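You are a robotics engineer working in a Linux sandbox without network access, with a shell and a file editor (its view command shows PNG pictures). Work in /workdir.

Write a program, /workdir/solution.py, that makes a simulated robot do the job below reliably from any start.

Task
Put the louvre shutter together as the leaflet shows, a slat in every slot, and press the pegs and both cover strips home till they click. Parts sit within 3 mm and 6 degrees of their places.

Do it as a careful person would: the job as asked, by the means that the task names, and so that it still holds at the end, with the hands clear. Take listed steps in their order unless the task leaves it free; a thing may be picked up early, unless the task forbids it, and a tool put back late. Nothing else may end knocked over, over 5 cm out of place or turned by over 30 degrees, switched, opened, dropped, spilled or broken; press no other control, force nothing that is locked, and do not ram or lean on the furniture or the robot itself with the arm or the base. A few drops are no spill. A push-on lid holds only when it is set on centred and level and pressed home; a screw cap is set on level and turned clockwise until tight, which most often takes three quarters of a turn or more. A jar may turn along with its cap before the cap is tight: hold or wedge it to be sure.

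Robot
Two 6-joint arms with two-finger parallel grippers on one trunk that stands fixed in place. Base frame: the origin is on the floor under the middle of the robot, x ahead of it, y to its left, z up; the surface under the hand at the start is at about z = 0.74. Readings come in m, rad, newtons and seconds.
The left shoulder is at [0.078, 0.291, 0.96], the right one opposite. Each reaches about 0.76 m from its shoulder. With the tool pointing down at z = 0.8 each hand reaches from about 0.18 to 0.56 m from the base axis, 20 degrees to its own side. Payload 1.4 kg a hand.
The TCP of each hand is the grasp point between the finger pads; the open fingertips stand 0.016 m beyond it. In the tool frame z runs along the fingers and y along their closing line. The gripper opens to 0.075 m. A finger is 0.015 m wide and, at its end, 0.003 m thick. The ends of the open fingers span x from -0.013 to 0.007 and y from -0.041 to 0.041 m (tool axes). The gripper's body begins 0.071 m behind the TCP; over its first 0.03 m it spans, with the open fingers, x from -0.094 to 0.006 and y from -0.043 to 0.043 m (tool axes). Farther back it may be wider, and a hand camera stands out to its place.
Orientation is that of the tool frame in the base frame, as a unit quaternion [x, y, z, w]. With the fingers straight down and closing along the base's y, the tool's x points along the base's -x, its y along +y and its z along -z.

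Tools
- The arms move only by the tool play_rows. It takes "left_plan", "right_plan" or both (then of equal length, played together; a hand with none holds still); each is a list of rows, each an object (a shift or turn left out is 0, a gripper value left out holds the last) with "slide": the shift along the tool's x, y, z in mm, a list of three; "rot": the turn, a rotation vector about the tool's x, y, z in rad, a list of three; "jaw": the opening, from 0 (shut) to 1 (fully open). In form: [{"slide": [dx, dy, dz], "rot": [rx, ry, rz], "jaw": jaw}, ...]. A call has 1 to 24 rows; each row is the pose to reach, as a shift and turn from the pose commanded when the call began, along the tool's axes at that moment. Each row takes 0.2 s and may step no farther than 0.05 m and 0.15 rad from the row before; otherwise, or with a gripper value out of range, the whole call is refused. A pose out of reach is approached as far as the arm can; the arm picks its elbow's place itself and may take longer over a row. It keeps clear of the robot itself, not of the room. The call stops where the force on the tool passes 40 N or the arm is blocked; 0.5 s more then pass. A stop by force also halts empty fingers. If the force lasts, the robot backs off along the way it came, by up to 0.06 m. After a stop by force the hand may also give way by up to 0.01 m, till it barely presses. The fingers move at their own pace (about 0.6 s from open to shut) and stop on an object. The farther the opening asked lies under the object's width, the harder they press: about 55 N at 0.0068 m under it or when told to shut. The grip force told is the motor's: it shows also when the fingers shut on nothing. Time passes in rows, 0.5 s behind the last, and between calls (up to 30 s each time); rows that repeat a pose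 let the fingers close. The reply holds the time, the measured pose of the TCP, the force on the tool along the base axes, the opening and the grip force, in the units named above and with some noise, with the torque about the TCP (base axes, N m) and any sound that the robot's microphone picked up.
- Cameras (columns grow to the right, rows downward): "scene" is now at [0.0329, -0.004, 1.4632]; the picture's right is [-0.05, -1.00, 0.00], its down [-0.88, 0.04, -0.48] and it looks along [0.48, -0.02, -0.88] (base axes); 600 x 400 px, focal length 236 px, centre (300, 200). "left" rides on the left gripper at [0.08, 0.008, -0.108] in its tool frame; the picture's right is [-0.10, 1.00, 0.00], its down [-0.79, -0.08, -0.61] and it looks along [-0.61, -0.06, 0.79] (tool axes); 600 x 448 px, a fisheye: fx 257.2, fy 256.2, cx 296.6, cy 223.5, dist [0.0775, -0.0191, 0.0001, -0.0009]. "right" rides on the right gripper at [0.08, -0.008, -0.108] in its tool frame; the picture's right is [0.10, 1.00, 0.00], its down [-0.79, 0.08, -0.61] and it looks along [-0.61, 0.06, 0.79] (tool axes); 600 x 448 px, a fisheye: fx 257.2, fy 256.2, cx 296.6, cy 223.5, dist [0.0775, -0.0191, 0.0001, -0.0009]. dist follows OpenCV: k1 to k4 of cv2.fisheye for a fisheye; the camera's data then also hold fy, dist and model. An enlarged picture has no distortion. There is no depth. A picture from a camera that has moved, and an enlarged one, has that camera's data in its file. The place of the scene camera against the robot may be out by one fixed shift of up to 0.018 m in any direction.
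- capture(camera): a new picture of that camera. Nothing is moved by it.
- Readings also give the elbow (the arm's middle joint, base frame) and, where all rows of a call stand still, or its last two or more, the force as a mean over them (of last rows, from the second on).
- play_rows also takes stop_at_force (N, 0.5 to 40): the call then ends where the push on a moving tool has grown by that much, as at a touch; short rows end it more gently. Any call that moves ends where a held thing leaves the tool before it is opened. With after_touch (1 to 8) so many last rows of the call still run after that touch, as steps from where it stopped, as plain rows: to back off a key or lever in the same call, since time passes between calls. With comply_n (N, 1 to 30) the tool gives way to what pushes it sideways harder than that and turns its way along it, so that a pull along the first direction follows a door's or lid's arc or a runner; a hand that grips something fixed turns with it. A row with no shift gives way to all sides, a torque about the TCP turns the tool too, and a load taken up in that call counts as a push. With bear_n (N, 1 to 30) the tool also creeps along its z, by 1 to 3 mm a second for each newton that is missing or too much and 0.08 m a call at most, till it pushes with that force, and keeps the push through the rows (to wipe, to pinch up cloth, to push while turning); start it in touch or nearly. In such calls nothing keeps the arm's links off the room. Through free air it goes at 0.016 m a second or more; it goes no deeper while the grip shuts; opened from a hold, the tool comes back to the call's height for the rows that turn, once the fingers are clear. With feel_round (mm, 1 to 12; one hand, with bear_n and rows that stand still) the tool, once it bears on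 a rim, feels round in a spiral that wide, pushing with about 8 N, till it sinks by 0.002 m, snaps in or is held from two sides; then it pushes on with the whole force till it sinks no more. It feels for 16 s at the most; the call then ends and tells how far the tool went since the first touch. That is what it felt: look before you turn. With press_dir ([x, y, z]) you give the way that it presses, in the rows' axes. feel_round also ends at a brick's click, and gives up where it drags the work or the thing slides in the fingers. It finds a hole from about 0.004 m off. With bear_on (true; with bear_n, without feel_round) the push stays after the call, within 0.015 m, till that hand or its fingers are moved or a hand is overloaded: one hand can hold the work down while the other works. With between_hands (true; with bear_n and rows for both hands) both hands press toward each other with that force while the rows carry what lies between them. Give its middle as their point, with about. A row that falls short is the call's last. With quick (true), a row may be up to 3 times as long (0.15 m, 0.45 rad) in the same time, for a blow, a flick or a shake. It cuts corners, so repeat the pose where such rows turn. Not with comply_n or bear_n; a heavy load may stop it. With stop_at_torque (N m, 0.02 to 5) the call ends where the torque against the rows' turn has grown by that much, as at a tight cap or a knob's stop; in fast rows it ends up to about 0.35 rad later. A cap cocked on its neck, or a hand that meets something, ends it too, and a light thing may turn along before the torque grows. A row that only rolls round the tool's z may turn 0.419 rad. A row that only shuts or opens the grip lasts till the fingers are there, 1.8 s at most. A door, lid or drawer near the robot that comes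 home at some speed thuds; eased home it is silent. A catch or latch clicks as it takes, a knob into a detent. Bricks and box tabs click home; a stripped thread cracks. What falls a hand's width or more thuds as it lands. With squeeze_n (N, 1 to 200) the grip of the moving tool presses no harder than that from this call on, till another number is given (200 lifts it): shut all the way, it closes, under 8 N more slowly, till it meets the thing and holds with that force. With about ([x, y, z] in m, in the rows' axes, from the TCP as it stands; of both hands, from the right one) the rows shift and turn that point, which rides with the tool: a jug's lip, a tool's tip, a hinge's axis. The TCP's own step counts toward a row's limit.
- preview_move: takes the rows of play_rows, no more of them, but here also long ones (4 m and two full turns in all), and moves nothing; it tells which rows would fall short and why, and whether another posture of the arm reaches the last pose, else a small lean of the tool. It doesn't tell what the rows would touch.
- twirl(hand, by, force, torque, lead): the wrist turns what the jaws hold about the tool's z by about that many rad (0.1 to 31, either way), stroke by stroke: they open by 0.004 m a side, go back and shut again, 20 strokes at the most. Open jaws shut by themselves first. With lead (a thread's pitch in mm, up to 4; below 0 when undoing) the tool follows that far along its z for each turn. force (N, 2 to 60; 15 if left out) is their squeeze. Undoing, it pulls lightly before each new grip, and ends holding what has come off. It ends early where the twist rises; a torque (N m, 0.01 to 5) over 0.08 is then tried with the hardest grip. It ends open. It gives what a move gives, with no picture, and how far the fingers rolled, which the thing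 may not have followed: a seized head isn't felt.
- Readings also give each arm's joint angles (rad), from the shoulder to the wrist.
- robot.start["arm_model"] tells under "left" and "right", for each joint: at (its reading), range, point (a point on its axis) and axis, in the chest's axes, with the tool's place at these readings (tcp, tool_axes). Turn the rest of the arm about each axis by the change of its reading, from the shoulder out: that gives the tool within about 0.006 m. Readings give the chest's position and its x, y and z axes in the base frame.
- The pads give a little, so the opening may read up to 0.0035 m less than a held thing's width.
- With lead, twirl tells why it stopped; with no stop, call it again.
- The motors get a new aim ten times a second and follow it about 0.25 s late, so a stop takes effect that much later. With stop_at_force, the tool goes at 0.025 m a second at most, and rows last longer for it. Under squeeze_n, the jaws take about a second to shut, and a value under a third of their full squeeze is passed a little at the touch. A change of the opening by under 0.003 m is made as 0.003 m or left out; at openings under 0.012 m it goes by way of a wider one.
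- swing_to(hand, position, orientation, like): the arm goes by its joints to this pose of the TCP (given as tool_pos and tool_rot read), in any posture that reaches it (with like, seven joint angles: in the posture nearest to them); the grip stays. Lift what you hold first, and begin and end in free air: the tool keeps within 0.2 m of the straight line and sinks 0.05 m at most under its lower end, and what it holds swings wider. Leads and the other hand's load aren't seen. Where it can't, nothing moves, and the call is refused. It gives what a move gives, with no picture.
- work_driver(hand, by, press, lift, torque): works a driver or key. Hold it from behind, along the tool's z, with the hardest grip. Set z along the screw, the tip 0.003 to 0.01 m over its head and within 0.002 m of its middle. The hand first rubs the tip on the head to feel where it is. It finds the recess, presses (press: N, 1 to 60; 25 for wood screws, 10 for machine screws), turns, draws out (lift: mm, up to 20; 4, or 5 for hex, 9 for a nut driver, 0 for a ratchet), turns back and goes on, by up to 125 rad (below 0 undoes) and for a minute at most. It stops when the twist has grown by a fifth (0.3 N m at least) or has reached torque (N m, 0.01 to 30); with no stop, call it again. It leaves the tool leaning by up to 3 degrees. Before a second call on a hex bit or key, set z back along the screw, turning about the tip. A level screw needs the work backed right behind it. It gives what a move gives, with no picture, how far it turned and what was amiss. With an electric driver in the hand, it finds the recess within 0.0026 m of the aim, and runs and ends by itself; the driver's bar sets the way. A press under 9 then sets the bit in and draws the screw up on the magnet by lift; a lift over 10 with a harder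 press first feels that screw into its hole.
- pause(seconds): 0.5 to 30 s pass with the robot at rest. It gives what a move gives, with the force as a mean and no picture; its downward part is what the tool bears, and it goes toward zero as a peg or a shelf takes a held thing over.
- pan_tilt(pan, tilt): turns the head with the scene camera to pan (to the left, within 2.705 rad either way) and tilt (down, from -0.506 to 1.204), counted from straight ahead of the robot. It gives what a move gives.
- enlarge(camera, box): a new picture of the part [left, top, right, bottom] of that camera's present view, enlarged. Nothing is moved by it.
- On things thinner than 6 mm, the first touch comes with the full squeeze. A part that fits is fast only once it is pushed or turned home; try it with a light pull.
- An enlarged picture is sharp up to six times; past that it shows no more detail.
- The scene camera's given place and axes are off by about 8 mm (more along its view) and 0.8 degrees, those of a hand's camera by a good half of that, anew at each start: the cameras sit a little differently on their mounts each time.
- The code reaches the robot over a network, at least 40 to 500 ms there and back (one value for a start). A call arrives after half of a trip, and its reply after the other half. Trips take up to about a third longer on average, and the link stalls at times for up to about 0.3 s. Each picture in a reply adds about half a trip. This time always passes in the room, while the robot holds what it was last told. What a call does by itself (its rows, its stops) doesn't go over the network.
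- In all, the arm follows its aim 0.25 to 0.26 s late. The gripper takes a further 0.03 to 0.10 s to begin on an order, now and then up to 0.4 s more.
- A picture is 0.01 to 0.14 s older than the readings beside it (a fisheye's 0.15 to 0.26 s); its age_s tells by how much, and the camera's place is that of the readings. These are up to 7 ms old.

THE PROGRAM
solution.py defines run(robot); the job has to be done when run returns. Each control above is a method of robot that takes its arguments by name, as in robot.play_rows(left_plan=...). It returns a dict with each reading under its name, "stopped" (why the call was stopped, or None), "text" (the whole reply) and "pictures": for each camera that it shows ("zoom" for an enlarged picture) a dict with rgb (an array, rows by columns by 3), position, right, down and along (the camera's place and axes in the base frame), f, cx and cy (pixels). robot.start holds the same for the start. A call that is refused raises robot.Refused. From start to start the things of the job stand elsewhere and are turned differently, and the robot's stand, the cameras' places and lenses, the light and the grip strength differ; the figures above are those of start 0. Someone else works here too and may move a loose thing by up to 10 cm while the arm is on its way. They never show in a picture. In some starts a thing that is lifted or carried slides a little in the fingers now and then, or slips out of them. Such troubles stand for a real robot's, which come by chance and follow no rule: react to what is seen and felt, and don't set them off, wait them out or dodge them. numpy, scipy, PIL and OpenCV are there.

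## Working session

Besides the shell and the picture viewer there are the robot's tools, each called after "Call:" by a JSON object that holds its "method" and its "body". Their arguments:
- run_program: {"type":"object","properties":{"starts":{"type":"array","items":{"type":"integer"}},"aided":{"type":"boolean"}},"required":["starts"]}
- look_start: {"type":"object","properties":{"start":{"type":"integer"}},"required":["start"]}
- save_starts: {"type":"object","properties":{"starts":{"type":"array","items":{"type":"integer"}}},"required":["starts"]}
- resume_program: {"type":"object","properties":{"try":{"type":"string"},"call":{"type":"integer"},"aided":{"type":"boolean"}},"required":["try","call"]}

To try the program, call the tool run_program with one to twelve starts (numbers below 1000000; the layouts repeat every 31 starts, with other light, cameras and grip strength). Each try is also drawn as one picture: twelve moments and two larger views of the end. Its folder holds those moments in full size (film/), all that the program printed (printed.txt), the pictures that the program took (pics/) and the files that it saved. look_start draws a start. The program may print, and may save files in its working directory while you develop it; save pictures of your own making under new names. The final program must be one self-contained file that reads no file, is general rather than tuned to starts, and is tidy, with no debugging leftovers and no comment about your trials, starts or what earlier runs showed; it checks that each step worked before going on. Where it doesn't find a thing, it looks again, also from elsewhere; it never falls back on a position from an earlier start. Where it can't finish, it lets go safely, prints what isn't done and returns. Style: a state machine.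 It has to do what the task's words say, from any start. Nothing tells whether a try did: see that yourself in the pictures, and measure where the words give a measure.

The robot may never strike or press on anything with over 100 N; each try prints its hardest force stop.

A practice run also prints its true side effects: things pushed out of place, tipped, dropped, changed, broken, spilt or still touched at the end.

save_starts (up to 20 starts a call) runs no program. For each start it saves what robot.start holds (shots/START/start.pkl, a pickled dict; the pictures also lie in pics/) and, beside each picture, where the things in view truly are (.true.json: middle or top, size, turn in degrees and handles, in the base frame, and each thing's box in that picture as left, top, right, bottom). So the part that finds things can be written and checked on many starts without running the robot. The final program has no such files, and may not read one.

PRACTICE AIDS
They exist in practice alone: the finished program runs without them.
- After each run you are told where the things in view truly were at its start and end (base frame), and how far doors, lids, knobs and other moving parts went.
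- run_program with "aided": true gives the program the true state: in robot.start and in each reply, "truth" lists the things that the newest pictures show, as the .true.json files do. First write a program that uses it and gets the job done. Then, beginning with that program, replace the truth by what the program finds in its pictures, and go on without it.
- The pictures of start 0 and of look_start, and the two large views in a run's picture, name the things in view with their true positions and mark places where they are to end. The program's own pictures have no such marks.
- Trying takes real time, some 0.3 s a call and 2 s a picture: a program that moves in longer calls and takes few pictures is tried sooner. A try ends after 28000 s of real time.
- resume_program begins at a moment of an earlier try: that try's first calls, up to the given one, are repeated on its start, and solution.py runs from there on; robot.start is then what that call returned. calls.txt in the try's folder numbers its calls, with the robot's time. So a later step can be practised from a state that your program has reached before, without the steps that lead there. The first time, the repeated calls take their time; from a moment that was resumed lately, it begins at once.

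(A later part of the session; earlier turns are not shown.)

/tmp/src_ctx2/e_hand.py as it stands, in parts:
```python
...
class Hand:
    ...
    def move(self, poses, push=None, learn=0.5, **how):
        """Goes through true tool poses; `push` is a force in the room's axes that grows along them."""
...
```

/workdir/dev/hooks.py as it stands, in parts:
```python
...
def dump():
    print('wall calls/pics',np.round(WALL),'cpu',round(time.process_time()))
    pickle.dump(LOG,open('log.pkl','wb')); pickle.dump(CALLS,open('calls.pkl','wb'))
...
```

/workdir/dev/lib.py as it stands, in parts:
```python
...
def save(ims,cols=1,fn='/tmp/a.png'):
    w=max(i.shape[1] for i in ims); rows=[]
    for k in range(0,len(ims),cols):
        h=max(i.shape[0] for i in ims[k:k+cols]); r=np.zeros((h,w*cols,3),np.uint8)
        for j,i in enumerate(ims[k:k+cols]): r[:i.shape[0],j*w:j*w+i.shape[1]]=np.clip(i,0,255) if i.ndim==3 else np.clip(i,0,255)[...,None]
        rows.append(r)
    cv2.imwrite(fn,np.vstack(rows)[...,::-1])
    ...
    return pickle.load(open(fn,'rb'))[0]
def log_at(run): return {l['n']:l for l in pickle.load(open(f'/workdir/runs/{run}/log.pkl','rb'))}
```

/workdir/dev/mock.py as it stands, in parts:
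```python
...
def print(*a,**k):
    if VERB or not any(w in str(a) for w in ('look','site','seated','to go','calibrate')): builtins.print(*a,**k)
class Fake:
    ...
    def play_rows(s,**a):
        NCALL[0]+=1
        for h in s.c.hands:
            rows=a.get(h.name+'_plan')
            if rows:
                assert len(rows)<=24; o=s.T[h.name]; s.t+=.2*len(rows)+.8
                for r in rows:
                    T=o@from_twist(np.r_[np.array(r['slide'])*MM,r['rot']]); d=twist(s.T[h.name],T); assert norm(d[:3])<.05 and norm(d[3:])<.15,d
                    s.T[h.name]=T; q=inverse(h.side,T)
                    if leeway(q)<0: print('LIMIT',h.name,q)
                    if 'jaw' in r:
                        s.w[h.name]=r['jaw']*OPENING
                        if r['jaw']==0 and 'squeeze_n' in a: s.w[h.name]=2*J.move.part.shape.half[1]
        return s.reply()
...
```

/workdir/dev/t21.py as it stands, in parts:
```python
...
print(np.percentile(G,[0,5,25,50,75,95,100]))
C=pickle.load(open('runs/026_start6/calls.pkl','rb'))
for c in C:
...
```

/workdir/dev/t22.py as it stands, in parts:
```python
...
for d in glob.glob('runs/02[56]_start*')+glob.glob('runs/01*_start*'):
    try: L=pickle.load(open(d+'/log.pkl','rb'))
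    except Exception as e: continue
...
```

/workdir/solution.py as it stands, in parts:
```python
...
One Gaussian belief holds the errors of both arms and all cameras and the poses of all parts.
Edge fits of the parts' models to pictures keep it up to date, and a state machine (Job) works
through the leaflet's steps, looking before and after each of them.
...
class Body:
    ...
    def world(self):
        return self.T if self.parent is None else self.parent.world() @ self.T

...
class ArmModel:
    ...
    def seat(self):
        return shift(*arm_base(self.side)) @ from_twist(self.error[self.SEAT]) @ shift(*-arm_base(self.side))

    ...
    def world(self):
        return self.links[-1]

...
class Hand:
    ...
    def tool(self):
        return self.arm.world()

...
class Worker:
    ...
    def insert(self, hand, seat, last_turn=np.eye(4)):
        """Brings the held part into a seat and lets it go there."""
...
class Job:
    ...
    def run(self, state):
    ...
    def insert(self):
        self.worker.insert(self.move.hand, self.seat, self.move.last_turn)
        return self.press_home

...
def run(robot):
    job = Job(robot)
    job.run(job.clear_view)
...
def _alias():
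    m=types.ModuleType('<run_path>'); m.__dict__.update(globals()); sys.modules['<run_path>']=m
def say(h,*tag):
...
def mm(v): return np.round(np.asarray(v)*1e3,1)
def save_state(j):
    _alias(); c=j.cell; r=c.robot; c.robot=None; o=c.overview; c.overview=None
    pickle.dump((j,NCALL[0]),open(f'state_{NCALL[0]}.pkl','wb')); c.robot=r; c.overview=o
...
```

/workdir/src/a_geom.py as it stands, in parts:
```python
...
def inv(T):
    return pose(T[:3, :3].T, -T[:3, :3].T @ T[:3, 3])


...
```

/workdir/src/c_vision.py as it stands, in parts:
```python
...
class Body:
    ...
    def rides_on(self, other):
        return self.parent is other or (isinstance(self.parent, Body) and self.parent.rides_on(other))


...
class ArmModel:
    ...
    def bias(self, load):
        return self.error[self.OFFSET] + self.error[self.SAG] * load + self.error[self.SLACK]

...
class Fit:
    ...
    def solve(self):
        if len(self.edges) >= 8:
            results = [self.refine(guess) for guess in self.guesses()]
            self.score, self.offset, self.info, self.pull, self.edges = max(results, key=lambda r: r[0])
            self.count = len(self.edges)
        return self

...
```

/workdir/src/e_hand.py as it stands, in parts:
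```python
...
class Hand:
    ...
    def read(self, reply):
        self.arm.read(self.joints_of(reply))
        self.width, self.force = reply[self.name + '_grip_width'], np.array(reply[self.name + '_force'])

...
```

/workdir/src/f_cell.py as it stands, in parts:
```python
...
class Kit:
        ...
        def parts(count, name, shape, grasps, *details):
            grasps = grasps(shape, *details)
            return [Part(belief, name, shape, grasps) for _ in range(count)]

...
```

```bash
cd /workdir; ls start0 start0/pics runs/029_start8 | head -80; sed -n 1,400p runs/029_start8/out.txt | cut -c1-200 | tail -260
```

```text
runs/029_start8:
calls.pkl
calls.txt
film
film.png
log.pkl
out.txt
pics
printed.txt
solution.py
state_119.pkl
state_179.pkl
state_18.pkl
state_262.pkl
state_308.pkl
state_35.pkl
state_360.pkl
state_413.pkl
state_471.pkl
state_521.pkl
state_608.pkl
state_687.pkl
state_712.pkl
state_750.pkl
state_80.pkl

start0:
pics

start0/pics:
000_left.json
000_left.png
000_right.json
000_right.png
000_scene.json
000_scene.png
228 r look peg:0.74/50/0.1 stile:0.88/129/0.8 stile:0.00/0/0.0 rail:0.00/0/0.0 rail:0.27/83/0.6
231 r ready [-0.2  0.9 -0.7 -3.2 -0.7 -0.5] F [0.6 1.2 1.1] w 6.3
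232 r drive 0.0 30.2 [ 0.4  0.   0.  -6.3 -1.3 -0. ] F [-1.  -1.4 -0.8] w 6.3
233 r drive 0.8 27.2 [ 0.  -0.3 -0.  -4.4 -1.2  0.6] F [ 0.3 -0.4  0.1] w 6.3
234 r drive 1.8 22.4 [-0.2 -0.8 -0.   2.9 -4.  -0. ] F [-0.3  0.2  0.2] w 6.3
235 r drive 0.0 15.4 [ 0.1 -0.2 -0.  -2.4 -2.5 -2.5] F [ 0.4  0.6 -0.4] w 6.3
236 r drive 0.7 11.1 [-0.4 -0.2 -0.  -3.8 -2.4 -1.7] F [-1.4  0.   2.3] w 6.3
237 r drive 2.2 9.2 [-0.2 -0.1 -0.  -3.4 -4.6 -3.2] F [-1.3 -1.1  4.3] w 6.3
238 r drive 4.5 7.7 [ 0.2 -0.3 -0.  -5.1 -5.8 -4.2] F [0.6 0.4 6.4] w 6.3
239 r drive 5.0 7.5 [ 0.1 -0.4 -0.  -4.9 -5.8 -6.1] F [-0.8 -1.2  6.7] w 6.3
240 r pressed 10 6.3 [ 0.6 -0.6 -6.3  3.  -7.  -5.7] F [-0.2  1.4  9.3] w 6.3
241 r pressed 17 0.7 [-1.  -1.3 -0.8  0.4 -7.3 -2.4] F [-0.3 -0.7 15.7] w 6.3
242 r pressed 24 -0.7 [ 0.  -1.6  0.7  7.1 -8.7 -3.3] F [ 0.2 -1.2 23.2] w 6.3
243 r pressed 32 -7.6 [ 0.6 -5.5  7.6 20.6 -9.3 -4.6] F [-0.3 -1.3 28.9] w 6.3
247 r look stile:0.94/376/0.6 stile:0.99/15/0.0 rail:0.88/57/0.3 rail:0.82/77/0.9 peg:0.99/34/2.2
   seated peg [ 0.1 -0.   2.1 -0.1  0.1  0. ]
251 l look stile:0.92/258/1.7 stile:0.93/339/0.6 rail:0.02/8/0.0 rail:0.89/101/0.7 peg:0.99/30/0.4
256 l tamped 10 [-0.  -1.1 -0.9  1.7 -4.4  1.3] F [-1.   0.6 10.9] w 0.0
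257 l tamped 17 [ 0.5 -1.  -0.1  2.2 -4.7  3.1] F [ 0.9 -1.1 18.1] w 0.0
258 l tamped 24 [ 0.8  0.2  1.4 -0.5 -3.9  1.1] F [ 0.2 -0.6 23.2] w 0.0
259 l tamped 32 [  1.3   2.8   5.3 -10.9  -2.7   5.2] F [ 0.  -0.1 30.3] w 0.0
262 l look stile:0.91/256/1.5 stile:0.94/336/0.5 rail:0.00/0/0.0 rail:0.93/72/0.4 peg:0.99/25/0.8
   to go 1.4
=== 262 t=467.6 wall=1502 seat 5 right peg True 1.5 roll 0 held [-3.   0.  29.8] pitch -0.34
265 r look peg holder:0.74/185/1.4 peg:0.79/37/0.6 peg:0.94/50/0.5 peg:0.93/37/0.3
267 r look peg:0.88/50/1.1
269 r at grasp [-2.4  1.4 -0.5 -1.9 -1.6  1.3] F [-0.5 -0.3 -0.1] w 20.5
270 r gripped [-2.   0.2  0.1  3.3 -2.6 -2. ] F [-1.   0.2  0.2] w 6.6
271 r lifted F [ 1.  -1.2  0.3] w 6.6
273 r look peg:0.53/53/1.2 stile:0.94/148/0.5 stile:0.88/22/0.5 rail:0.00/0/0.0 rail:0.93/115/0.3
275 r look peg:0.80/53/1.3 stile:0.94/77/0.2 stile:0.00/0/0.0 rail:0.00/0/0.0 rail:0.97/40/0.3
278 r ready [ 0.7 -0.1  0.8 -0.5  0.5  0.8] F [1.6 0.2 0.4] w 6.6
279 r drive 0.0 33.0 [ -2.    0.1   0.8   0.3 -10.6  -0.6] F [0.3 0.1 1.1] w 6.6
280 r drive 1.6 25.8 [-1.2  0.5  0.4  1.1 -6.7 -1.5] F [-0.2 -0.2  0.9] w 6.6
281 r drive 0.0 22.0 [-1.4 -0.1  0.5  4.4 -8.  -1.7] F [ 0.1  1.6 -0.6] w 6.6
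282 r drive 1.1 16.6 [-0.8  0.1  0.3  2.3 -7.7 -1.4] F [0.1 1.  0.8] w 6.6
283 r drive 1.9 10.4 [-0.5  0.3  0.2  2.2 -6.4 -1.8] F [-1.2 -2.1  1.3] w 6.6
284 r drive 2.6 9.1 [-0.5  0.5  0.2  3.7 -7.7 -0.6] F [ 0.  -1.6  3.6] w 6.6
285 r drive 4.3 7.5 [-0.4  1.1  0.2  3.5 -7.5 -1.8] F [-2.2 -2.9  5.7] w 6.6
286 r drive 5.0 7.5 [-0.4  0.4  0.2  2.1 -8.1  0.1] F [0.6 0.2 7.1] w 6.6
287 r pressed 10 6.4 [-2.2  0.6 -6.   1.5 -4.4 -2.3] F [2.3 1.  9.4] w 6.6
288 r pressed 17 -1.1 [ 1.6  0.5  0.6  1.2  2.5 -1.9] F [ 1.4  1.5 14.7] w 6.6
289 r pressed 24 -3.9 [ 4.6  1.1  2.5 -1.1 14.4 -4. ] F [-1.  -1.  21.7] w 6.6
290 r pressed 32 -6.4 [ 6.9  2.3  4.2 -1.1 23.3 -6.3] F [ 0.2 -0.2 26.4] w 6.6
294 r look stile:0.93/151/0.8 stile:0.95/10/0.6 rail:0.00/0/0.0 rail:0.93/112/0.5 peg:0.93/34/2.4
   seated peg [ 0.1  0.3  2.4 -0.7 -0.1 -0. ]
298 l look stile:0.87/378/2.8 stile:0.87/117/0.9 rail:0.19/22/0.1 rail:0.85/100/0.5 peg:0.97/36/0.3
302 l tamped 10 [-3.5  0.2  0.   2.7 -2.7  4.2] F [-0.6  0.4  9.3] w 0.0
303 l tamped 17 [-2.8  0.7  2.  -0.4 -4.7  1.7] F [-2.   0.1 17.8] w 0.0
304 l tamped 24 [-4.5  0.2  4.1  2.1 -6.3  2.1] F [-0.7 -0.1 24.2] w 0.0
305 l tamped 32 [-5.2 -2.2 10.8 14.2 -9.4  0.9] F [ 0.5 -0.4 31. ] w 0.0
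308 l look stile:0.90/350/1.8 stile:0.89/114/0.5 rail:0.00/0/0.0 rail:0.91/96/0.4 peg:0.95/36/0.4
   to go 2.6
=== 308 t=551.3 wall=1608 seat 6 right peg True 0.7 roll 0 held [ 0.5  0.  28.5] pitch -0.0
311 r look peg holder:0.90/171/1.6 peg:0.95/50/0.1 peg:0.95/50/0.4
313 r look peg:0.92/50/1.0
315 r at grasp [-0.3  0.3  0.1 -3.2 -1.7 -1.2] F [-0.1  0.3  0.6] w 20.5
316 r gripped [ 0.7  0.5  0.6  2.1  1.3 -2.1] F [-1.   0.1  0.7] w 6.3
317 r lifted F [-0.2  0.1 -1.4] w 6.3
319 r look peg:0.95/45/2.8 stile:0.92/233/1.1 stile:0.91/290/0.5 rail:0.88/105/0.6 rail:0.00/0/0.0
321 r look peg:0.77/47/1.1 stile:0.90/96/0.9 stile:0.00/0/0.0 rail:0.70/86/0.7 rail:0.00/0/0.0
324 r ready [-0.5  0.1  0.   1.3  0.6  0.8] F [-0.5  0.  -0.4] w 6.6
325 r drive 0.0 30.4 [-0.9  2.2 -0.  -5.3 -2.9  0.2] F [ 0.4 -0.7  3.4] w 6.6
326 r drive 2.7 30.0 [-1.3  2.2 -0.  -5.9 -3.8 -2.9] F [-0.2  0.1  8.1] w 6.6
327 r drive 5.0 29.8 [-1.6  2.2 -0.  -6.  -3.5 -1.3] F [-0.4 -0.3 10.7] w 6.6
328 r look peg:0.82/46/0.1 stile:0.90/96/0.6 stile:0.00/0/0.0 rail:0.83/84/1.4 rail:0.00/0/0.0
331 r look peg:0.69/48/0.2 stile:0.89/94/0.9 stile:0.00/0/0.0 rail:0.90/83/1.0 rail:0.00/0/0.0
334 r ready [-0.6  0.2 -0.1  0.2 -1.4  2.9] F [-0.9  0.7  0.3] w 6.6
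335 r drive 0.0 28.4 [-0.2  1.  -0.  -2.3 -2.1  0.5] F [0.3 0.7 0.6] w 6.6
336 r drive 1.0 23.5 [-0.5  0.3 -0.  -2.8 -2.1  2.3] F [-1.1 -0.7  0. ] w 6.6
337 r drive 0.0 15.5 [-0.4  0.6 -0.  -1.5 -2.2  1.2] F [ 0.1 -0.4 -0.2] w 6.6
338 r drive 0.9 9.0 [-0.7  0.5 -0.  -3.8 -2.8  2.6] F [0.7 0.3 2.7] w 6.6
339 r drive 2.9 6.6 [-1.   0.3 -0.  -2.6 -0.4 -6.7] F [-1.1 -1.3  8.7] w 6.6
340 r drive 5.0 5.7 [-0.7  0.7 -0.  -2.1 -0.1 -8.1] F [-0.7 -1.7 11.2] w 6.6
341 r pressed 10 4.7 [-0.7  0.2 -4.7  1.5 -3.1 -5.7] F [-1.  -0.4  9.8] w 6.6
342 r pressed 17 1.2 [-1.2  0.1 -1.2 -0.1 -6.9 -5.1] F [-0.9 -1.1 17.6] w 6.6
343 r pressed 24 0.5 [-1.4 -0.5 -0.5  3.1 -7.9 -4.9] F [ 1.2 -1.  24.2] w 6.6
344 r pressed 32 -3.1 [-0.3 -4.4  3.1 17.4 -4.1 -7.1] F [-0.7 -0.4 29.4] w 6.3
348 r look stile:0.93/214/1.5 stile:0.90/258/0.6 rail:0.92/72/0.5 rail:0.00/0/0.0 peg:1.00/34/2.6
   seated peg [ 0.1  0.4  2.5 -0.4  0.1  0.1]
350 r look stile:0.78/190/2.3 stile:0.95/364/0.5 rail:0.94/109/0.3 rail:0.73/17/0.2 peg:0.98/36/0.6
354 r tamped 10 [-0.1 -0.7 -0.4 -2.1 -4.3  1. ] F [-0.7  0.5 11.6] w 0.0
355 r tamped 17 [-0.8 -0.9  0.3 -3.  -4.1 -1.4] F [ 0.1  0.  19.4] w 0.0
356 r tamped 24 [-1.1 -0.1  0.9 -4.9 -4.5 -1.6] F [-0.7  0.  25.2] w 0.0
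357 r tamped 32 [ -0.2   3.1   4.5 -14.5  -1.5  -0.3] F [ 0.  -0.4 30. ] w 0.0
360 r look stile:0.82/144/0.3 stile:0.96/360/0.4 rail:0.96/109/0.2 rail:0.00/0/0.0 peg:0.99/23/0.3
   to go 1.8
=== 360 t=628.2 wall=1708 seat 7 right peg True 0.8 roll 0 held [ 0.5  0.  28.5] pitch -0.0
362 r look peg holder:0.94/171/0.5 peg:0.98/37/0.3
364 r look peg:0.92/50/0.5
365 r at grasp [-1.1 -0.7  0.1 -1.7 -3.9 -2.6] F [ 0.9 -0.6  0.3] w 20.1
366 r gripped [-0.7 -0.5  0.3 -3.8 -1.7  0.4] F [-0.4  0.1 -0.1] w 6.6
367 r lifted F [ 1.1 -0.5  0.4] w 6.3
369 r look peg:0.75/45/1.2 stile:0.96/170/1.3 stile:0.93/164/0.7 rail:0.96/106/0.2 rail:0.00/0/0.0
371 r look peg:0.81/43/0.6 stile:0.78/137/0.8 stile:0.97/19/0.6 rail:0.95/79/0.3 rail:0.00/0/0.0
374 r ready [ 1.1 -0.5 -0.1  2.9  3.5  1.4] F [-0.5 -0.2 -0.1] w 6.3
375 r drive 0.0 31.6 [ 0.3 -1.1  0.   5.9  0.8  0.3] F [-0.9  0.3  2.9] w 6.3
376 r drive 1.8 31.4 [ 0.5 -1.   0.   5.4  0.9  0.7] F [ 0.2 -0.5  5.1] w 6.3
377 r drive 4.8 30.9 [-0.1 -0.9  0.   4.2 -0.5 -0.2] F [-1.7 -0.6  8.7] w 6.3
378 r drive 5.0 30.9 [ 0.  -1.   0.   4.3 -0.4  0. ] F [-0.4  0.2  8.4] w 6.3
379 r look peg:0.95/43/0.1 stile:0.74/133/1.3 stile:0.97/14/0.5 rail:0.94/74/0.3 rail:0.00/0/0.0
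382 r look peg:0.78/43/0.1 stile:0.77/135/0.3 stile:0.98/19/0.1 rail:0.95/79/0.3 rail:0.00/0/0.0
385 r ready [ 0.4 -0.5 -0.9  3.9  1.8 -0.8] F [ 1.   0.8 -0.6] w 6.3
386 r drive 0.0 31.7 [ 0.  -0.4 -0.   4.1 -4.5 -1.3] F [-0.2  0.4 -0.7] w 6.3
387 r drive 1.5 24.1 [-0.7 -0.1 -0.   3.2 -5.4 -3. ] F [ 0.4 -0.1  0.8] w 6.3
388 r drive 0.0 17.9 [-0.7 -0.6 -0.   3.4 -5.3 -3.1] F [-0.3 -0.3  0.6] w 6.3
389 r drive 1.1 11.7 [-1.5 -0.4 -0.   2.6 -5.3 -0.3] F [ 1.  -0.7  2.4] w 6.3
390 r drive 2.3 9.4 [-1.8 -0.3 -0.   1.4 -7.4  1.8] F [-0.1 -1.   4.9] w 6.3
391 r drive 5.0 8.2 [-2.  -0.3 -0.   3.5 -7.2  3. ] F [ 0.1 -1.   8.7] w 6.3
392 r drive 5.0 7.8 [-1.8 -0.2 -0.   3.  -7.5  3.6] F [-0.8  0.5  8.6] w 6.3
393 r pressed 10 7.1 [ -1.8   0.4  -7.1   1.4 -10.9   2.9] F [ 0.4  0.  10.1] w 6.3
394 r pressed 17 1.6 [ -2.1   0.5  -1.6  -3.4 -11.   -0.7] F [ 1.7 -0.7 14.7] w 6.3
395 r pressed 24 0.1 [ -1.8   1.4  -0.1  -5.9 -12.3   0.8] F [ 0.  -0.1 21.8] w 6.3
396 r pressed 32 -5.3 [ -1.7   5.5   5.3 -22.6 -13.3   1.4] F [-0.3  0.4 29.5] w 6.3
400 r look stile:0.71/115/1.5 stile:0.93/139/0.1 rail:0.97/96/0.1 rail:0.00/0/0.0 peg:0.96/34/2.8
   seated peg [ 0.1 -0.   2.8 -0.9  0.1 -0.2]
402 r look stile:0.95/133/0.7 stile:0.96/177/0.3 rail:0.98/106/0.1 rail:0.00/0/0.0 peg:0.97/36/0.2
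407 r tamped 10 [-0.8  0.   0.7 -0.5 -4.2 -0.5] F [-0.3  0.1 12.4] w 0.0
408 r tamped 17 [-1.6  0.3  1.5 -2.6 -4.   1.3] F [-0.6 -0.1 17.3] w 0.0
409 r tamped 24 [-2.   2.9  3.6 -9.9 -5.   3.6] F [-0.1  0.5 25.6] w 0.0
410 r tamped 32 [ -2.    5.    8.3 -22.2  -4.5   2.3] F [-1.3 -0.7 32.3] w 0.0
413 r look stile:0.72/164/0.3 stile:0.96/163/0.1 rail:0.97/102/0.2 rail:0.00/0/0.0 peg:0.97/24/0.9
   to go 1.9
=== 413 t=704.2 wall=1828 seat 8 left slat True 1.1 roll 0.0 held [ 0.5  0.  21. ] pitch -0.0
416 l look slat:0.75/107/3.4 slat:0.85/133/0.6 slat:0.86/161/0.3
418 l look slat:0.86/117/0.2
422 l at grasp [-0.1  0.4 -1.6 -4.7 -2.5 -2.4] F [0. 1. 0.] w 20.1
423 l gripped [ 0.6  0.1 -1.2 -2.3 -1.2 -2.2] F [-0.2  0.6  0.1] w 5.0
424 l lifted F [ 0.2 -0.3 -1.5] w 5.0
426 l look slat:0.74/110/4.0 stile:0.93/165/1.6 stile:0.87/254/0.7 rail:0.62/108/0.6 rail:0.00/0/0.0
428 l look slat:0.78/108/0.5 stile:0.93/154/1.1 stile:0.86/161/0.4 rail:0.96/71/0.4 rail:0.00/0/0.0
429 l ready [ 0.1 -0.3 -0.4  3.   0.5  0.4] F [-0.5  1.4 -0.2] w 5.0
430 l drive 0.0 37.6 [-0.2 -0.6  0.8  3.2  4.2  0.6] F [-0.2  1.  -0.1] w 5.0
431 l drive 2.1 34.6 [ 0.3 -2.1  0.9  7.3  6.6 -8.2] F [0.  1.6 2.1] w 5.0
432 l drive 2.5 34.5 [ 0.3 -2.2  0.9  7.2  6.3 -7.8] F [-0.2  1.9  3.1] w 5.0
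433 l look slat:0.75/108/0.1 stile:0.95/147/0.4 stile:0.85/123/0.9 rail:0.95/70/0.3 rail:0.00/0/0.0
436 l look slat:0.73/98/0.1 stile:0.90/149/2.6 stile:0.87/122/0.9 rail:0.96/70/0.4 rail:0.00/0/0.0
439 l ready [ 2.4  1.3  0.4 -4.6  7.5 -2.8] F [ 0.7 -0.2  0.1] w 5.0
440 l drive 0.0 38.3 [ -2.8  -4.4   0.2  14.6 -11.2  10.1] F [-0.4  0.6  0.8] w 5.0
441 l drive 2.5 33.7 [ -3.5  -4.3   0.2  10.8 -11.5  12.3] F [-1.6  1.9  1.6] w 5.0
442 l drive 2.5 33.8 [ -3.5  -4.4   0.2  10.9 -11.5  12.3] F [-1.7  2.2  1.7] w 5.0
443 l look slat:0.74/98/0.1 stile:0.97/129/2.3 stile:0.84/138/0.8 rail:0.97/71/0.3 rail:0.00/0/0.0
446 l look slat:0.78/98/0.2 stile:0.93/153/2.6 stile:0.85/149/0.8 rail:0.97/71/0.3 rail:0.00/0/0.0
449 l ready [-0.9 -1.  -0.9  0.7 -1.2  0.6] F [-1.2 -0.3 -1.1] w 5.0
450 l drive 0.0 37.6 [-1.7 -0.7  0.4  4.4 -1.7  1.9] F [0.1 0.9 0.7] w 5.0
451 l drive 1.8 30.5 [-0.6 -0.8  0.1  2.5 -7.6  9.3] F [-1.   0.3  0.1] w 5.0
452 l drive 0.0 24.3 [-0.9 -1.5  0.3  2.9 -4.3  5.8] F [-1.2  1.3 -0.1] w 5.0
453 l drive 1.6 16.4 [-1.3 -1.2  0.3  6.3 -4.1  7.2] F [-0.6  0.7  0. ] w 5.0
454 l drive 2.2 9.1 [-1.2 -1.8  0.2  4.2 -5.1  6.6] F [0.3 1.3 0.4] w 5.0
455 l drive 2.5 2.8 [-0.7 -2.2  0.3  6.9 -3.4  9.3] F [-0.7  0.8  1.7] w 5.0
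456 l drive 2.5 2.1 [-1.  -2.3  0.4  7.  -1.9  9. ] F [0.  2.3 1.5] w 5.0
460 l look stile:0.96/117/1.6 stile:0.84/103/0.7 rail:0.98/70/0.3 rail:0.00/0/0.0 slat:0.83/128/0.3
   seated slat [  0.5  -0.7   1.5   0.2   9.1 -15.6]
462 l look stile:0.88/237/2.7 stile:0.93/110/1.2 rail:0.96/64/0.3 rail:0.00/0/0.0 slat:0.86/170/2.8
466 l tamped 2 [-1.2  1.2  1.5 -3.2 -4.  -1.1] F [-0.3  3.5  2.9] w 0.0
467 l tamped 4 [-1.3  1.1  2.2 -4.3 -4.9 -0.7] F [-0.7  4.4  4.7] w 0.0
468 l tamped 4 [-1.3  1.2  2.3 -4.2 -4.8 -0.9] F [-0.9  3.1  4.5] w 0.0
471 l look stile:0.84/217/2.4 stile:0.94/100/0.4 rail:0.99/57/0.0 rail:0.00/0/0.0 slat:0.89/164/0.3
   to go 0.5
=== 471 t=789.1 wall=1957 seat 9 left slat True 1.1 roll 0.0 held [ 0.5  0.  21. ] pitch -0.0
473 l look slat:0.81/117/2.3 slat:0.86/139/0.5 slat:0.84/161/0.2
475 l look slat:0.84/117/0.2
478 l at grasp [ 1.2 -0.1 -1.2 -4.8  1.5 -1.9] F [ 0.  -0.3  0.3] w 20.1
479 l gripped [ 1.7 -0.3 -0.9 -3.   2.2 -1.5] F [-0.1 -0.3 -0.2] w 5.0
480 l lifted F [ 0.2  0.  -0.5] w 5.0
482 l look slat:0.74/108/5.5 stile:0.94/186/1.9 stile:0.85/254/0.9 rail:0.99/72/0.0 rail:0.88/34/0.0
484 l look slat:0.78/104/0.9 stile:0.94/172/2.1 stile:0.87/169/0.6 rail:0.99/71/0.1 rail:0.69/14/0.1
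487 l ready [ 1.6  1.9  1.3 -1.8  0.2 -2.8] F [ 0.3 -0.1 -1.1] w 5.0
488 l drive 0.0 35.8 [ 0.  -3.3  0.5  9.5 -2.7  4.3] F [0.4 1.4 1.8] w 5.0
489 l drive 2.4 34.0 [ 0.  -4.6  0.6  9.9 -0.8  3. ] F [-0.5  2.5  2.4] w 5.0
490 l drive 2.5 34.0 [ 0.  -4.6  0.6  9.9 -0.8  3. ] F [0.1 1.1 2.4] w 5.0
491 l look slat:0.80/104/0.4 stile:0.95/157/1.7 stile:0.88/152/0.5 rail:0.99/70/0.2 rail:0.00/0/0.0
494 l look slat:0.82/104/0.2 stile:0.92/163/2.7 stile:0.86/149/0.5 rail:0.99/70/0.2 rail:0.48/10/0.1
497 l ready [ 0.3 -0.   0.  -1.8 -2.1  2.3] F [-0.3  0.7  0.5] w 5.0
498 l drive 0.0 37.6 [-0.4 -1.9  0.6  2.1 -0.5  7.7] F [-0.4  1.  -0.5] w 5.0
499 l drive 2.5 31.7 [-0.2 -1.1  0.4  6.7 -3.5 11.5] F [-0.2  0.6  0.2] w 5.0
500 l drive 0.0 27.4 [-0.4 -1.5  0.4  2.  -4.1  8.3] F [ 0.3  0.8 -0.6] w 5.0
501 l drive 2.5 19.6 [-0.5 -1.9  0.2 -1.2 -7.2  7.4] F [-0.8  0.7  0. ] w 5.0
502 l drive 2.5 12.7 [-1.  -1.8  0.3 -0.6 -6.4  6.5] F [0.4 1.3 0.3] w 5.0
503 l drive 2.5 5.3 [-1.2 -2.1  0.3 -0.1 -7.1  8. ] F [-0.8  0.3  0.1] w 5.0
504 l drive 2.5 2.2 [-1.3 -2.1  0.3  0.8 -6.3  8. ] F [-0.9  1.3  1.1] w 5.0
505 l drive 2.5 2.1 [-1.3 -2.2  0.3  0.9 -6.4  8.2] F [-1.2  2.   1.8] w 5.0
509 l look stile:0.96/147/1.0 stile:0.87/140/0.3 rail:0.99/70/0.2 rail:0.00/0/0.0 slat:0.79/127/1.2
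   seated slat [  0.4  -0.8   2.4  -0.    9.9 -15.8]
511 l look stile:0.88/251/2.6 stile:0.95/117/0.6 rail:0.99/63/0.1 rail:0.00/0/0.0 slat:0.86/170/3.6
516 l tamped 2 [-0.5  0.6  1.3  0.7  1.9 -6.9] F [-0.6  3.4  4.4] w 0.0
517 l tamped 4 [-1.6  1.4  2.2 -0.5 -3.1 -2.8] F [-0.3  2.7  4.6] w 0.0
518 l tamped 4 [-1.4  1.5  2.8 -2.  -3.5 -2.1] F [-0.9  2.4  3.6] w 0.0
521 l look stile:0.83/225/2.1 stile:0.96/110/0.2 rail:0.99/65/0.1 rail:0.00/0/0.0 slat:0.90/166/0.4
   to go 0.9
=== 521 t=861.5 wall=2064 seat 10 left slat True 1.1 roll 0.0 held [ 0.5  0.  21. ] pitch -0.0
523 l look slat:0.86/117/1.7 slat:0.87/136/0.5 slat:0.84/161/0.3
525 l look slat:0.86/117/0.2
527 l at grasp [-0.8  0.2  0.  -1.9 -1.3  0.2] F [ 0.6 -0.4  0.9] w 20.1
528 l gripped [-0.1  0.1  0.6 -2.7  2.3  0.5] F [0.9 0.8 0. ] w 5.0
529 l lifted F [ 0.5 -0.1 -0.5] w 5.0
531 l look slat:0.74/110/0.6 stile:0.93/202/3.0 stile:0.88/268/0.6 rail:1.00/72/0.0 rail:0.93/67/0.1
533 l look slat:0.65/110/0.4 stile:0.96/175/1.0 stile:0.88/172/0.3 rail:1.00/72/0.0 rail:0.87/40/0.0
536 l ready [ 0.3  1.2  0.4 -0.7  0.2 -1.6] F [ 0.6 -0.1  0.1] w 5.0
537 l drive 0.0 35.9 [ 0.7 -1.8  0.5  7.3 -1.5  4.5] F [-0.1 -0.3  0.8] w 5.0
538 l drive 1.7 32.6 [-0.2 -4.7  0.5 11.5 -1.6  5.4] F [-1.4  1.7  2.4] w 5.0
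539 l drive 2.5 32.4 [-0.2 -4.6  0.5 12.  -1.8  6. ] F [-1.8  2.8  3.1] w 5.0
540 l look slat:0.77/110/0.3 stile:0.96/154/2.0 stile:0.83/158/0.5 rail:0.99/72/0.0 rail:0.70/22/0.3
543 l look slat:0.72/110/0.1 stile:0.95/172/2.5 stile:0.84/152/0.4 rail:0.99/72/0.2 rail:0.80/36/0.4
546 l ready [ 0.8  0.8  0.2  0.6  2.7 -2.6] F [-0.1 -0.7  0.4] w 5.0
547 l drive 0.0 37.9 [ 0.  -0.6  0.4  2.9 -2.8  3. ] F [-1.3  0.4 -0.3] w 5.0
548 l drive 2.5 32.5 [-1.  -3.   0.   6.8 -8.8 11.4] F [-0.7  0.8  0.6] w 5.0
549 l drive 2.5 32.5 [-1.  -3.1  0.   6.9 -8.8 11.6] F [-0.5  0.8  0.5] w 5.0
550 l look slat:0.81/110/0.1 stile:0.95/149/2.7 stile:0.85/170/0.5 rail:0.99/72/0.0 rail:0.70/23/0.1
553 l look slat:0.71/110/0.0 stile:0.97/174/2.1 stile:0.87/166/0.3 rail:0.99/72/0.2 rail:0.83/38/0.2
555 l ready [ 0.2 -0.4 -0.1 -1.8 -0.9  1.8] F [-0.2  0.1  1.3] w 5.0
556 l drive 0.0 38.0 [-0.4 -0.7  0.6 -0.9 -0.1 -0.3] F [-0.7  1.3 -0.2] w 5.0
557 l drive 2.5 32.9 [-1.2 -3.1  0.1  6.4 -7.7  7.3] F [0.7 0.6 2. ] w 5.0
558 l drive 2.5 32.6 [-1.3 -3.2  0.   6.9 -8.6  8.5] F [0.4 2.4 1.4] w 5.0
559 l look slat:0.81/110/0.1 stile:0.96/148/2.3 stile:0.87/170/0.3 rail:0.99/72/0.0 rail:0.70/23/0.1
562 l look slat:0.72/110/0.0 stile:0.96/175/2.3 stile:0.85/168/0.4 rail:0.99/72/0.2 rail:0.80/36/0.3
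563 l ready [-0.  -0.   0.1 -0.3 -0.3  1. ] F [ 0.9 -0.2 -0.2] w 5.0
564 l drive 0.0 37.5 [-0.4 -0.4  0.4  4.9 -2.2  5.6] F [-0.4  0.6  0.8] w 5.0
565 l drive 2.5 32.8 [-1.1 -2.7  0.2  7.9 -6.4 14.5] F [-0.8  1.3  1.2] w 5.0
566 l drive 2.5 32.7 [-1.1 -2.7  0.2  8.  -6.5 14.7] F [-0.5  1.7  1.5] w 5.0
567 l look slat:0.78/108/0.0 stile:0.95/149/2.1 stile:0.87/168/0.5 rail:0.99/73/0.0 rail:0.74/23/0.0
570 l look slat:0.73/110/0.0 stile:0.97/173/1.7 stile:0.86/165/0.4 rail:0.98/73/0.1 rail:0.88/39/0.3
573 l ready [-1.  -1.1 -1.4  1.3 -1.1 -0.9] F [ 0.4 -0.2  0.1] w 5.0
574 l drive 0.0 38.0 [-0.8 -1.2  0.6  0.6  0.8 -0.9] F [-1.2  0.7 -0.2] w 5.0
575 l drive 2.0 33.7 [-0.8 -3.4  0.4  7.6 -2.6  4.3] F [1.9 0.8 1.5] w 5.0
576 l drive 2.5 33.6 [-0.7 -3.2  0.4  7.2 -2.   3.8] F [-0.1  1.9  2.7] w 5.0
577 l look slat:0.79/110/0.0 stile:0.95/152/1.9 stile:0.88/167/0.5 rail:0.99/73/0.0 rail:0.80/25/0.1
Setback: the slat does not enter its seat
583 l look slat:0.85/59/1.6 slat:0.89/90/1.1 slat:0.64/161/1.1 slat:0.81/161/0.3
585 l look slat:0.83/69/0.2 slat:0.92/73/1.1 slat:0.89/103/0.2 slat:0.83/161/0.1
587 l ready [-0.   0.5 -0.1  4.5  1.2  0.9] F [-0.1  0.2  0.6] w 5.0
588 l drive 0.0 13.9 [-0.6  2.6  0.2 -8.2 -2.7  0.5] F [-0.2 -0.4  4.2] w 5.0
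589 l drive 2.5 13.1 [-1.1  2.4  0.2 -8.3 -2.4  0.5] F [-0.5 -0.7  7.4] w 5.0
590 l look slat:0.86/69/0.1 slat:0.93/77/2.7 slat:0.88/106/1.8 slat:0.80/161/0.7
593 l look slat:0.85/69/0.1 slat:0.92/75/2.3 slat:0.89/106/0.5 slat:0.83/161/0.5
595 l ready [ 0.2 -0.2  0.2  1.6  0.3  0.1] F [ 0.1  0.  -0.8] w 5.0
596 l drive 0.0 12.2 [-0.6  0.1  0.1 -2.1 -1.4 -1.8] F [-1.  -0.9  0.7] w 5.0
597 l drive 2.5 3.1 [-0.8 -0.4  0.1  1.8 -1.4 -1.4] F [0.5 0.3 0.3] w 5.0
598 l drive 0.0 2.5 [-0.4 -0.2  0.1  2.8  1.1 -2. ] F [-0.2  0.   1.6] w 5.0
599 l drive 2.2 2.1 [-0.6 -0.3  0.   2.2  0.3 -1.2] F [ 0.5 -1.3  4.9] w 5.0
600 l drive 2.5 2.1 [-0.4 -0.2  0.1  2.9  1.2 -2. ] F [-0.6  0.2  3.8] w 5.0
604 l look slat:0.94/77/1.1 slat:0.89/106/0.3 slat:0.77/117/0.1 slat:0.78/117/1.6
   seated slat [ 0.5  0.   0.9 -0.2  3.  -0.5]
=== 608 t=974.9 wall=2261 seat 10 left slat True 1.1 roll 0.0 held [ 0.5  0.  21. ] pitch -0.0
610 l look slat:0.73/115/1.1 slat:0.85/140/0.6 slat:0.85/158/0.2
612 l look slat:0.86/117/0.4
613 l at grasp [ 0.1  1.5 -1.4 -4.3 -0.8 -2. ] F [0.3 0.  0.1] w 19.8
614 l gripped [ 0.5  0.9 -1.  -0.2 -0.4 -3.1] F [-0.3 -0.8  1. ] w 5.0
615 l lifted F [-0.2 -0.3 -1. ] w 5.0
617 l look slat:0.73/110/3.9 stile:0.96/205/0.5 stile:0.87/271/0.7 rail:0.99/72/0.1 rail:0.95/66/0.1
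619 l look slat:0.82/110/0.9 stile:0.96/158/0.5 stile:0.88/187/0.3 rail:0.99/72/0.1 rail:0.86/35/0.1
622 l ready [ 0.2  0.7 -0.1 -1.1  0.2 -2.2] F [-0.3  0.5  0.1] w 5.0
623 l drive 0.0 37.2 [-1.  -1.2  0.6  2.2  0.6  5.4] F [-0.8  0.2  0.2] w 5.0
624 l drive 2.3 34.5 [-0.5 -2.8  0.4  3.  -1.9 11.7] F [-1.4  3.   2.3] w 5.0
625 l drive 2.5 33.8 [-1.1 -3.4  0.3  5.6 -3.6 14.2] F [-1.4  2.1  1.8] w 5.0
626 l look slat:0.74/110/0.4 stile:0.97/152/3.5 stile:0.75/177/0.8 rail:0.96/73/0.2 rail:0.04/28/0.0
629 l look slat:0.78/110/0.3 stile:0.94/176/2.3 stile:0.75/178/0.7 rail:0.96/73/0.1 rail:0.03/34/0.0
632 l ready [ 0.8  1.5  0.6 -3.2  1.4 -3.6] F [ 0.1 -1.5 -0.4] w 5.0
633 l drive 0.0 38.1 [-0.3 -2.2  0.6  2.1  1.   4.8] F [ 0.2  0.3 -0.3] w 5.0
634 l drive 2.5 34.4 [-1.5 -3.4  0.3  7.2 -4.   8.1] F [-1.2  2.4  2.4] w 5.0
```

View /workdir/start0/pics/000_scene.png

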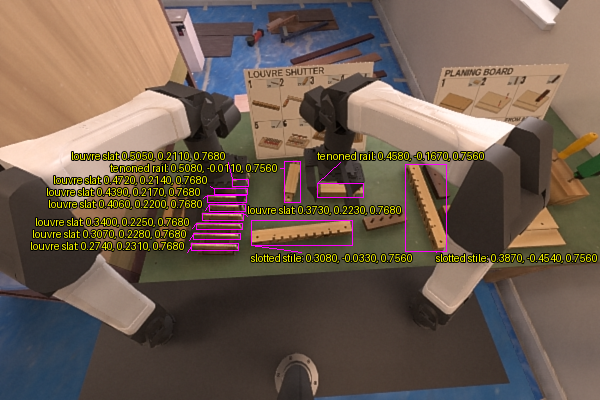

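```bash
cd /workdir; cat > /tmp/v1.py <<'EOF'
exec(open('/workdir/dev/lib.py').read())
L=log_at('029_start8')
ims=[]
for n in (562,567,570,577):
    im=L[n]['pic']['rgb']; print(n,L[n]['cam'],im.shape)
    ims.append(cv2.resize(im[60:330],None,fx=1.6,fy=1.6,interpolation=cv2.INTER_CUBIC))
save(ims,2)
EOF
python3 /tmp/v1.py
```

```text
562 left (448, 600, 3)
567 left (448, 600, 3)
570 left (448, 600, 3)
577 left (448, 600, 3)
```

View /tmp/a.png

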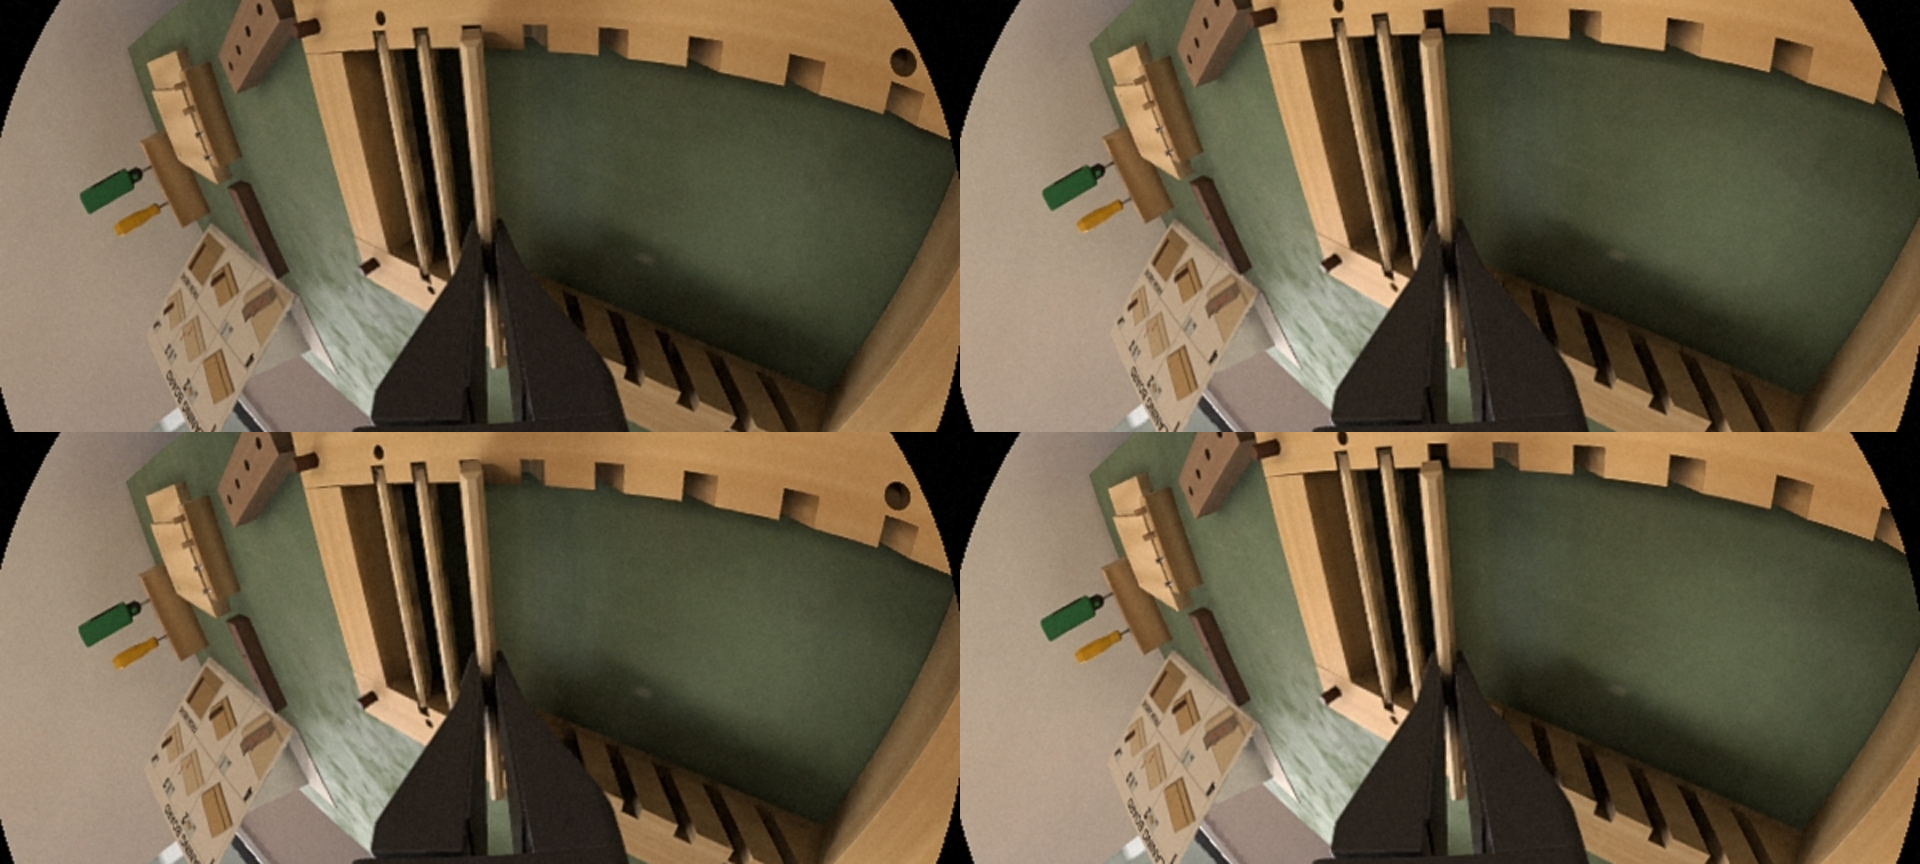

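```bash
cd /workdir; cat > dev/replay.py <<'EOF'
"""replay(run, state_n, until, hook): re-runs a try's own program on its recorded replies."""
import pickle,sys,types,io,os,builtins
class Done(BaseException): pass
def replay(run,n0,until,patch=None,quiet=True):
    d=f'/workdir/runs/{run}'
    calls={c['n']:c for c in pickle.load(open(d+'/calls.pkl','rb'))}
    pics={l['n']:l for l in pickle.load(open(d+'/log.pkl','rb'))}
    os.makedirs('/tmp/rp',exist_ok=True); os.chdir('/tmp/rp')
    m=types.ModuleType('<run_path>'); sys.modules['<run_path>']=m; G=m.__dict__
    exec(compile(open(d+'/solution.py').read(),'sol','exec'),G)
    G['_alias']=lambda:None; G['save_state']=lambda j:None
    G['print']=(lambda *a,**k:None) if quiet else builtins.print
    class Robot:
        class Refused(Exception): pass
        def __getattr__(s,name):
            def f(**a):
                n=G['NCALL'][0]+1
                if n>until: raise Done
                if name in('capture','enlarge'):
                    l=pics[n]; assert l['cam']==a['camera'],(n,l['cam'],a)
                    return {'pictures':{a['camera'] if name=='capture' else 'zoom':l['pic']}}
                assert calls[n]['control']==name
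                return calls[n]['r']
            return f
    j,G['NCALL'][0]=pickle.load(open(f'{d}/state_{n0}.pkl','rb')); j.cell.robot=Robot()
    last=max(n for n,l in pics.items() if n<=n0 and l['cam']=='scene' and l['box'] is None)
    j.cell.overview=G['View'](pics[last]['pic'],j.cell.head)
    if patch: patch(G,j)
    try: j.run(j.choose)
    except Done: pass
    return G,j
EOF
cat > /tmp/v2.py <<'EOF'
import sys; sys.path.insert(0,'/workdir/dev')
from replay import *
import numpy as np, copy
rec=[]
def patch(G,j):
    W=G['Worker']; old=W.look
    def look(self,hand,parts,around=None):
        r=old(self,hand,parts,around)
        A=self.kit.stiles[0]
        rec.append((G['NCALL'][0],hand.arm.q.copy(),G['inv'](A.world())@hand.tool(),A.world(),hand.tool(),hand.held.T.copy() if hand.held else None,hand.aim.copy(),hand.force))
        return r
    W.look=look
G,j=replay('029_start8',521,578,patch)
np.set_printoptions(precision=1,suppress=True,linewidth=200)
h=j.cell.left
R=[r for r in rec if r[0]>=531]
A0=R[1][3]
for r in R:
    n,q,rel,A,T,held,aim,F=r
    qt=G['inverse'](1,G['inv'](h.arm.seat())@A0@rel)
    print(n,'q',(q-R[1][1])*1e3,'true-read',((qt-q)-(G['inverse'](1,G['inv'](h.arm.seat())@A0@R[1][2])-R[1][1]))*1e3,'frame',G['twist'](A0,A)*1e3,'held',G['twist'](j.move.held@np.eye(4),G['inv'](held))*1e3 if held is not None else '')
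print(R[1][1]*1e3); print(A0[:3,3]*1e3,G['yaw_of'](A0)*57.3, G['twist'](j.kit.stiles[0].world(),j.kit.stiles[1].world())*1e3)
EOF
python3 /tmp/v2.py
```

```text
531 q [ -9.7 -92.1  21.   73.7  14.3  -5.4] true-read [ 0.2  0.  -0.5  0.   0.4  0.4] frame [ 0.2  0.  -0.   0.1 -0.3  0.7] held [-1.3 -0.1  0.6 -3.2 14.  -2.2]
533 q [0. 0. 0. 0. 0. 0.] true-read [0. 0. 0. 0. 0. 0.] frame [0. 0. 0. 0. 0. 0.] held [-1.3 -0.   1.  -1.4  7.5 -2.4]
540 q [ 14.3  30.4 -21.4 -29.9  -0.1  19.4] true-read [-1.9 -3.3  5.7 -4.2 -1.7 -2.4] frame [-1.9  0.5 -0.   0.5 -0.7 -1.7] held [-1.3  0.   1.3  0.3  2.9 -2.7]
543 q [  6.3  16.  -10.7   0.9  -0.4   9.5] true-read [ 4.8 -1.8  5.9 -5.1 -0.8 -1.2] frame [-0.5 -1.2  0.1  0.1 -1.   2.2] held [-1.3  0.   1.3 -0.3  1.2 -2.7]
550 q [ 11.7  25.5 -13.  -40.8  11.8  20.7] true-read [-1.4 -2.6  6.  -5.6 -2.1 -2.8] frame [-2.1  0.7  0.   0.6 -1.3 -1.6] held [-1.2  0.   1.4  1.2 -0.9 -2.8]
553 q [  4.3  -0.6  13.3 -23.8   9.   15.9] true-read [ 3.8 -1.5  5.4 -5.6 -1.3 -1.3] frame [-0.9 -0.6  0.1  0.2 -1.4  1.6] held [-1.2  0.   1.4  1.  -1.9 -2.7]
559 q [ 12.6  23.3  -8.8 -45.   13.7  25.8] true-read [-2.  -2.2  5.8 -5.9 -2.1 -2.4] frame [-2.3  1.   0.1  0.8 -1.6 -1.9] held [-1.2  0.   1.5  0.8 -2.6 -2.7]
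562 q [  4.7   2.1   5.7 -16.2   9.   13.7] true-read [ 3.9 -0.8  5.6 -6.8 -0.6 -0.4] frame [-0.8 -0.5  0.2  0.3 -1.9  1.3] held [-1.1  0.   1.5  0.7 -2.9 -2.7]
567 q [ 12.5  24.3  -9.2 -45.2  13.1  18.1] true-read [-1.5 -3.3  7.6 -7.5 -2.1 -2.3] frame [-2.4  0.7  0.   1.1 -2.1 -1.1] held [-1.1  0.1  1.5  0.8 -3.  -2.8]
570 q [ 5.   2.8  4.5 -9.7  8.4 12.9] true-read [ 2.4 -1.8  6.8 -6.5 -1.2 -1.7] frame [-1.4 -0.4  0.1  0.6 -2.2  1.7] held [-1.1  0.1  1.5  0.8 -3.  -2.7]
577 q [ 13.2  24.8 -12.4 -38.1  10.5  26. ] true-read [-2.3 -3.2  7.  -6.4 -2.7 -3.3] frame [-2.7  0.8  0.   1.2 -2.4  0. ] held [-1.1  0.1  1.5  1.3 -3.6 -2.8]
[ 659.   725.7 1745.9  152.4 1002.   800.9]
[288.6 -47.  756.8] 89.73742377098314 [  -2.3 -156.5    0.2   -5.6    0.1    1.8]
```

```bash
cd /workdir; cat > dev/bl1.py <<'EOF'
import sys; sys.path.insert(0,'/workdir/dev')
from replay import *
import numpy as np, glob
run=sys.argv[1]; rec=[]
def patch(G,j):
    F=G['Fit']; old=F.accept
    def accept(self):
        for h in j.cell.hands:
            if self.view.camera is h.camera and self.body.name in('stile','rail') and self.score>0.7 and not self.body.rides_on(h.arm):
                off=np.linalg.solve(self.info+np.linalg.inv(self.cov)*1e-3,self.pull)
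                soften=np.linalg.inv(np.eye(6)+self.info*self.FLOOR**2)
                rec.append(dict(n=G['NCALL'][0],hand=h.name,body=j.kit.parts.index(self.body),T=self.start@G['from_twist'](off),info=soften@self.info,q=h.arm.q.copy(),aim=h.aim.copy(),lag=h.lag.copy(),
                  adrift=h.adrift,force=h.force,bias=h.arm.bias(h.arm.load)-h.arm.error[h.arm.SLACK],cam=h.camera.T.copy(),load=h.arm.load.copy(),seat=j.kit.seats.index(j.seat),count=self.count))
        old(self)
    F.accept=accept
n0=min(int(f.split('_')[-1][:-4]) for f in glob.glob(f'/workdir/runs/{run}/state_*.pkl'))
try: replay(run,n0,10**5,patch)
except Exception as e: print(run,'ended',repr(e))
pickle.dump(rec,open(f'/tmp/bl_{run}.pkl','wb')); print(run,len(rec),rec[-1]['n'])
EOF
export OMP_NUM_THREADS=1 OPENBLAS_NUM_THREADS=1; time (for s in 8 7 3 0 6; do echo 029_start$s; done | xargs -P2 -n1 python3 dev/bl1.py)
```

```text
029_start8 ended KeyError(788)
029_start8 327 787
029_start7 ended KeyError(993)
029_start7 343 992
029_start3 ended KeyError(863)
029_start3 313 836
029_start0 ended KeyError(788)
029_start0 314 763
029_start6 269 705
real	5m6.551s
user	6m53.701s
sys	1m44.771s
```

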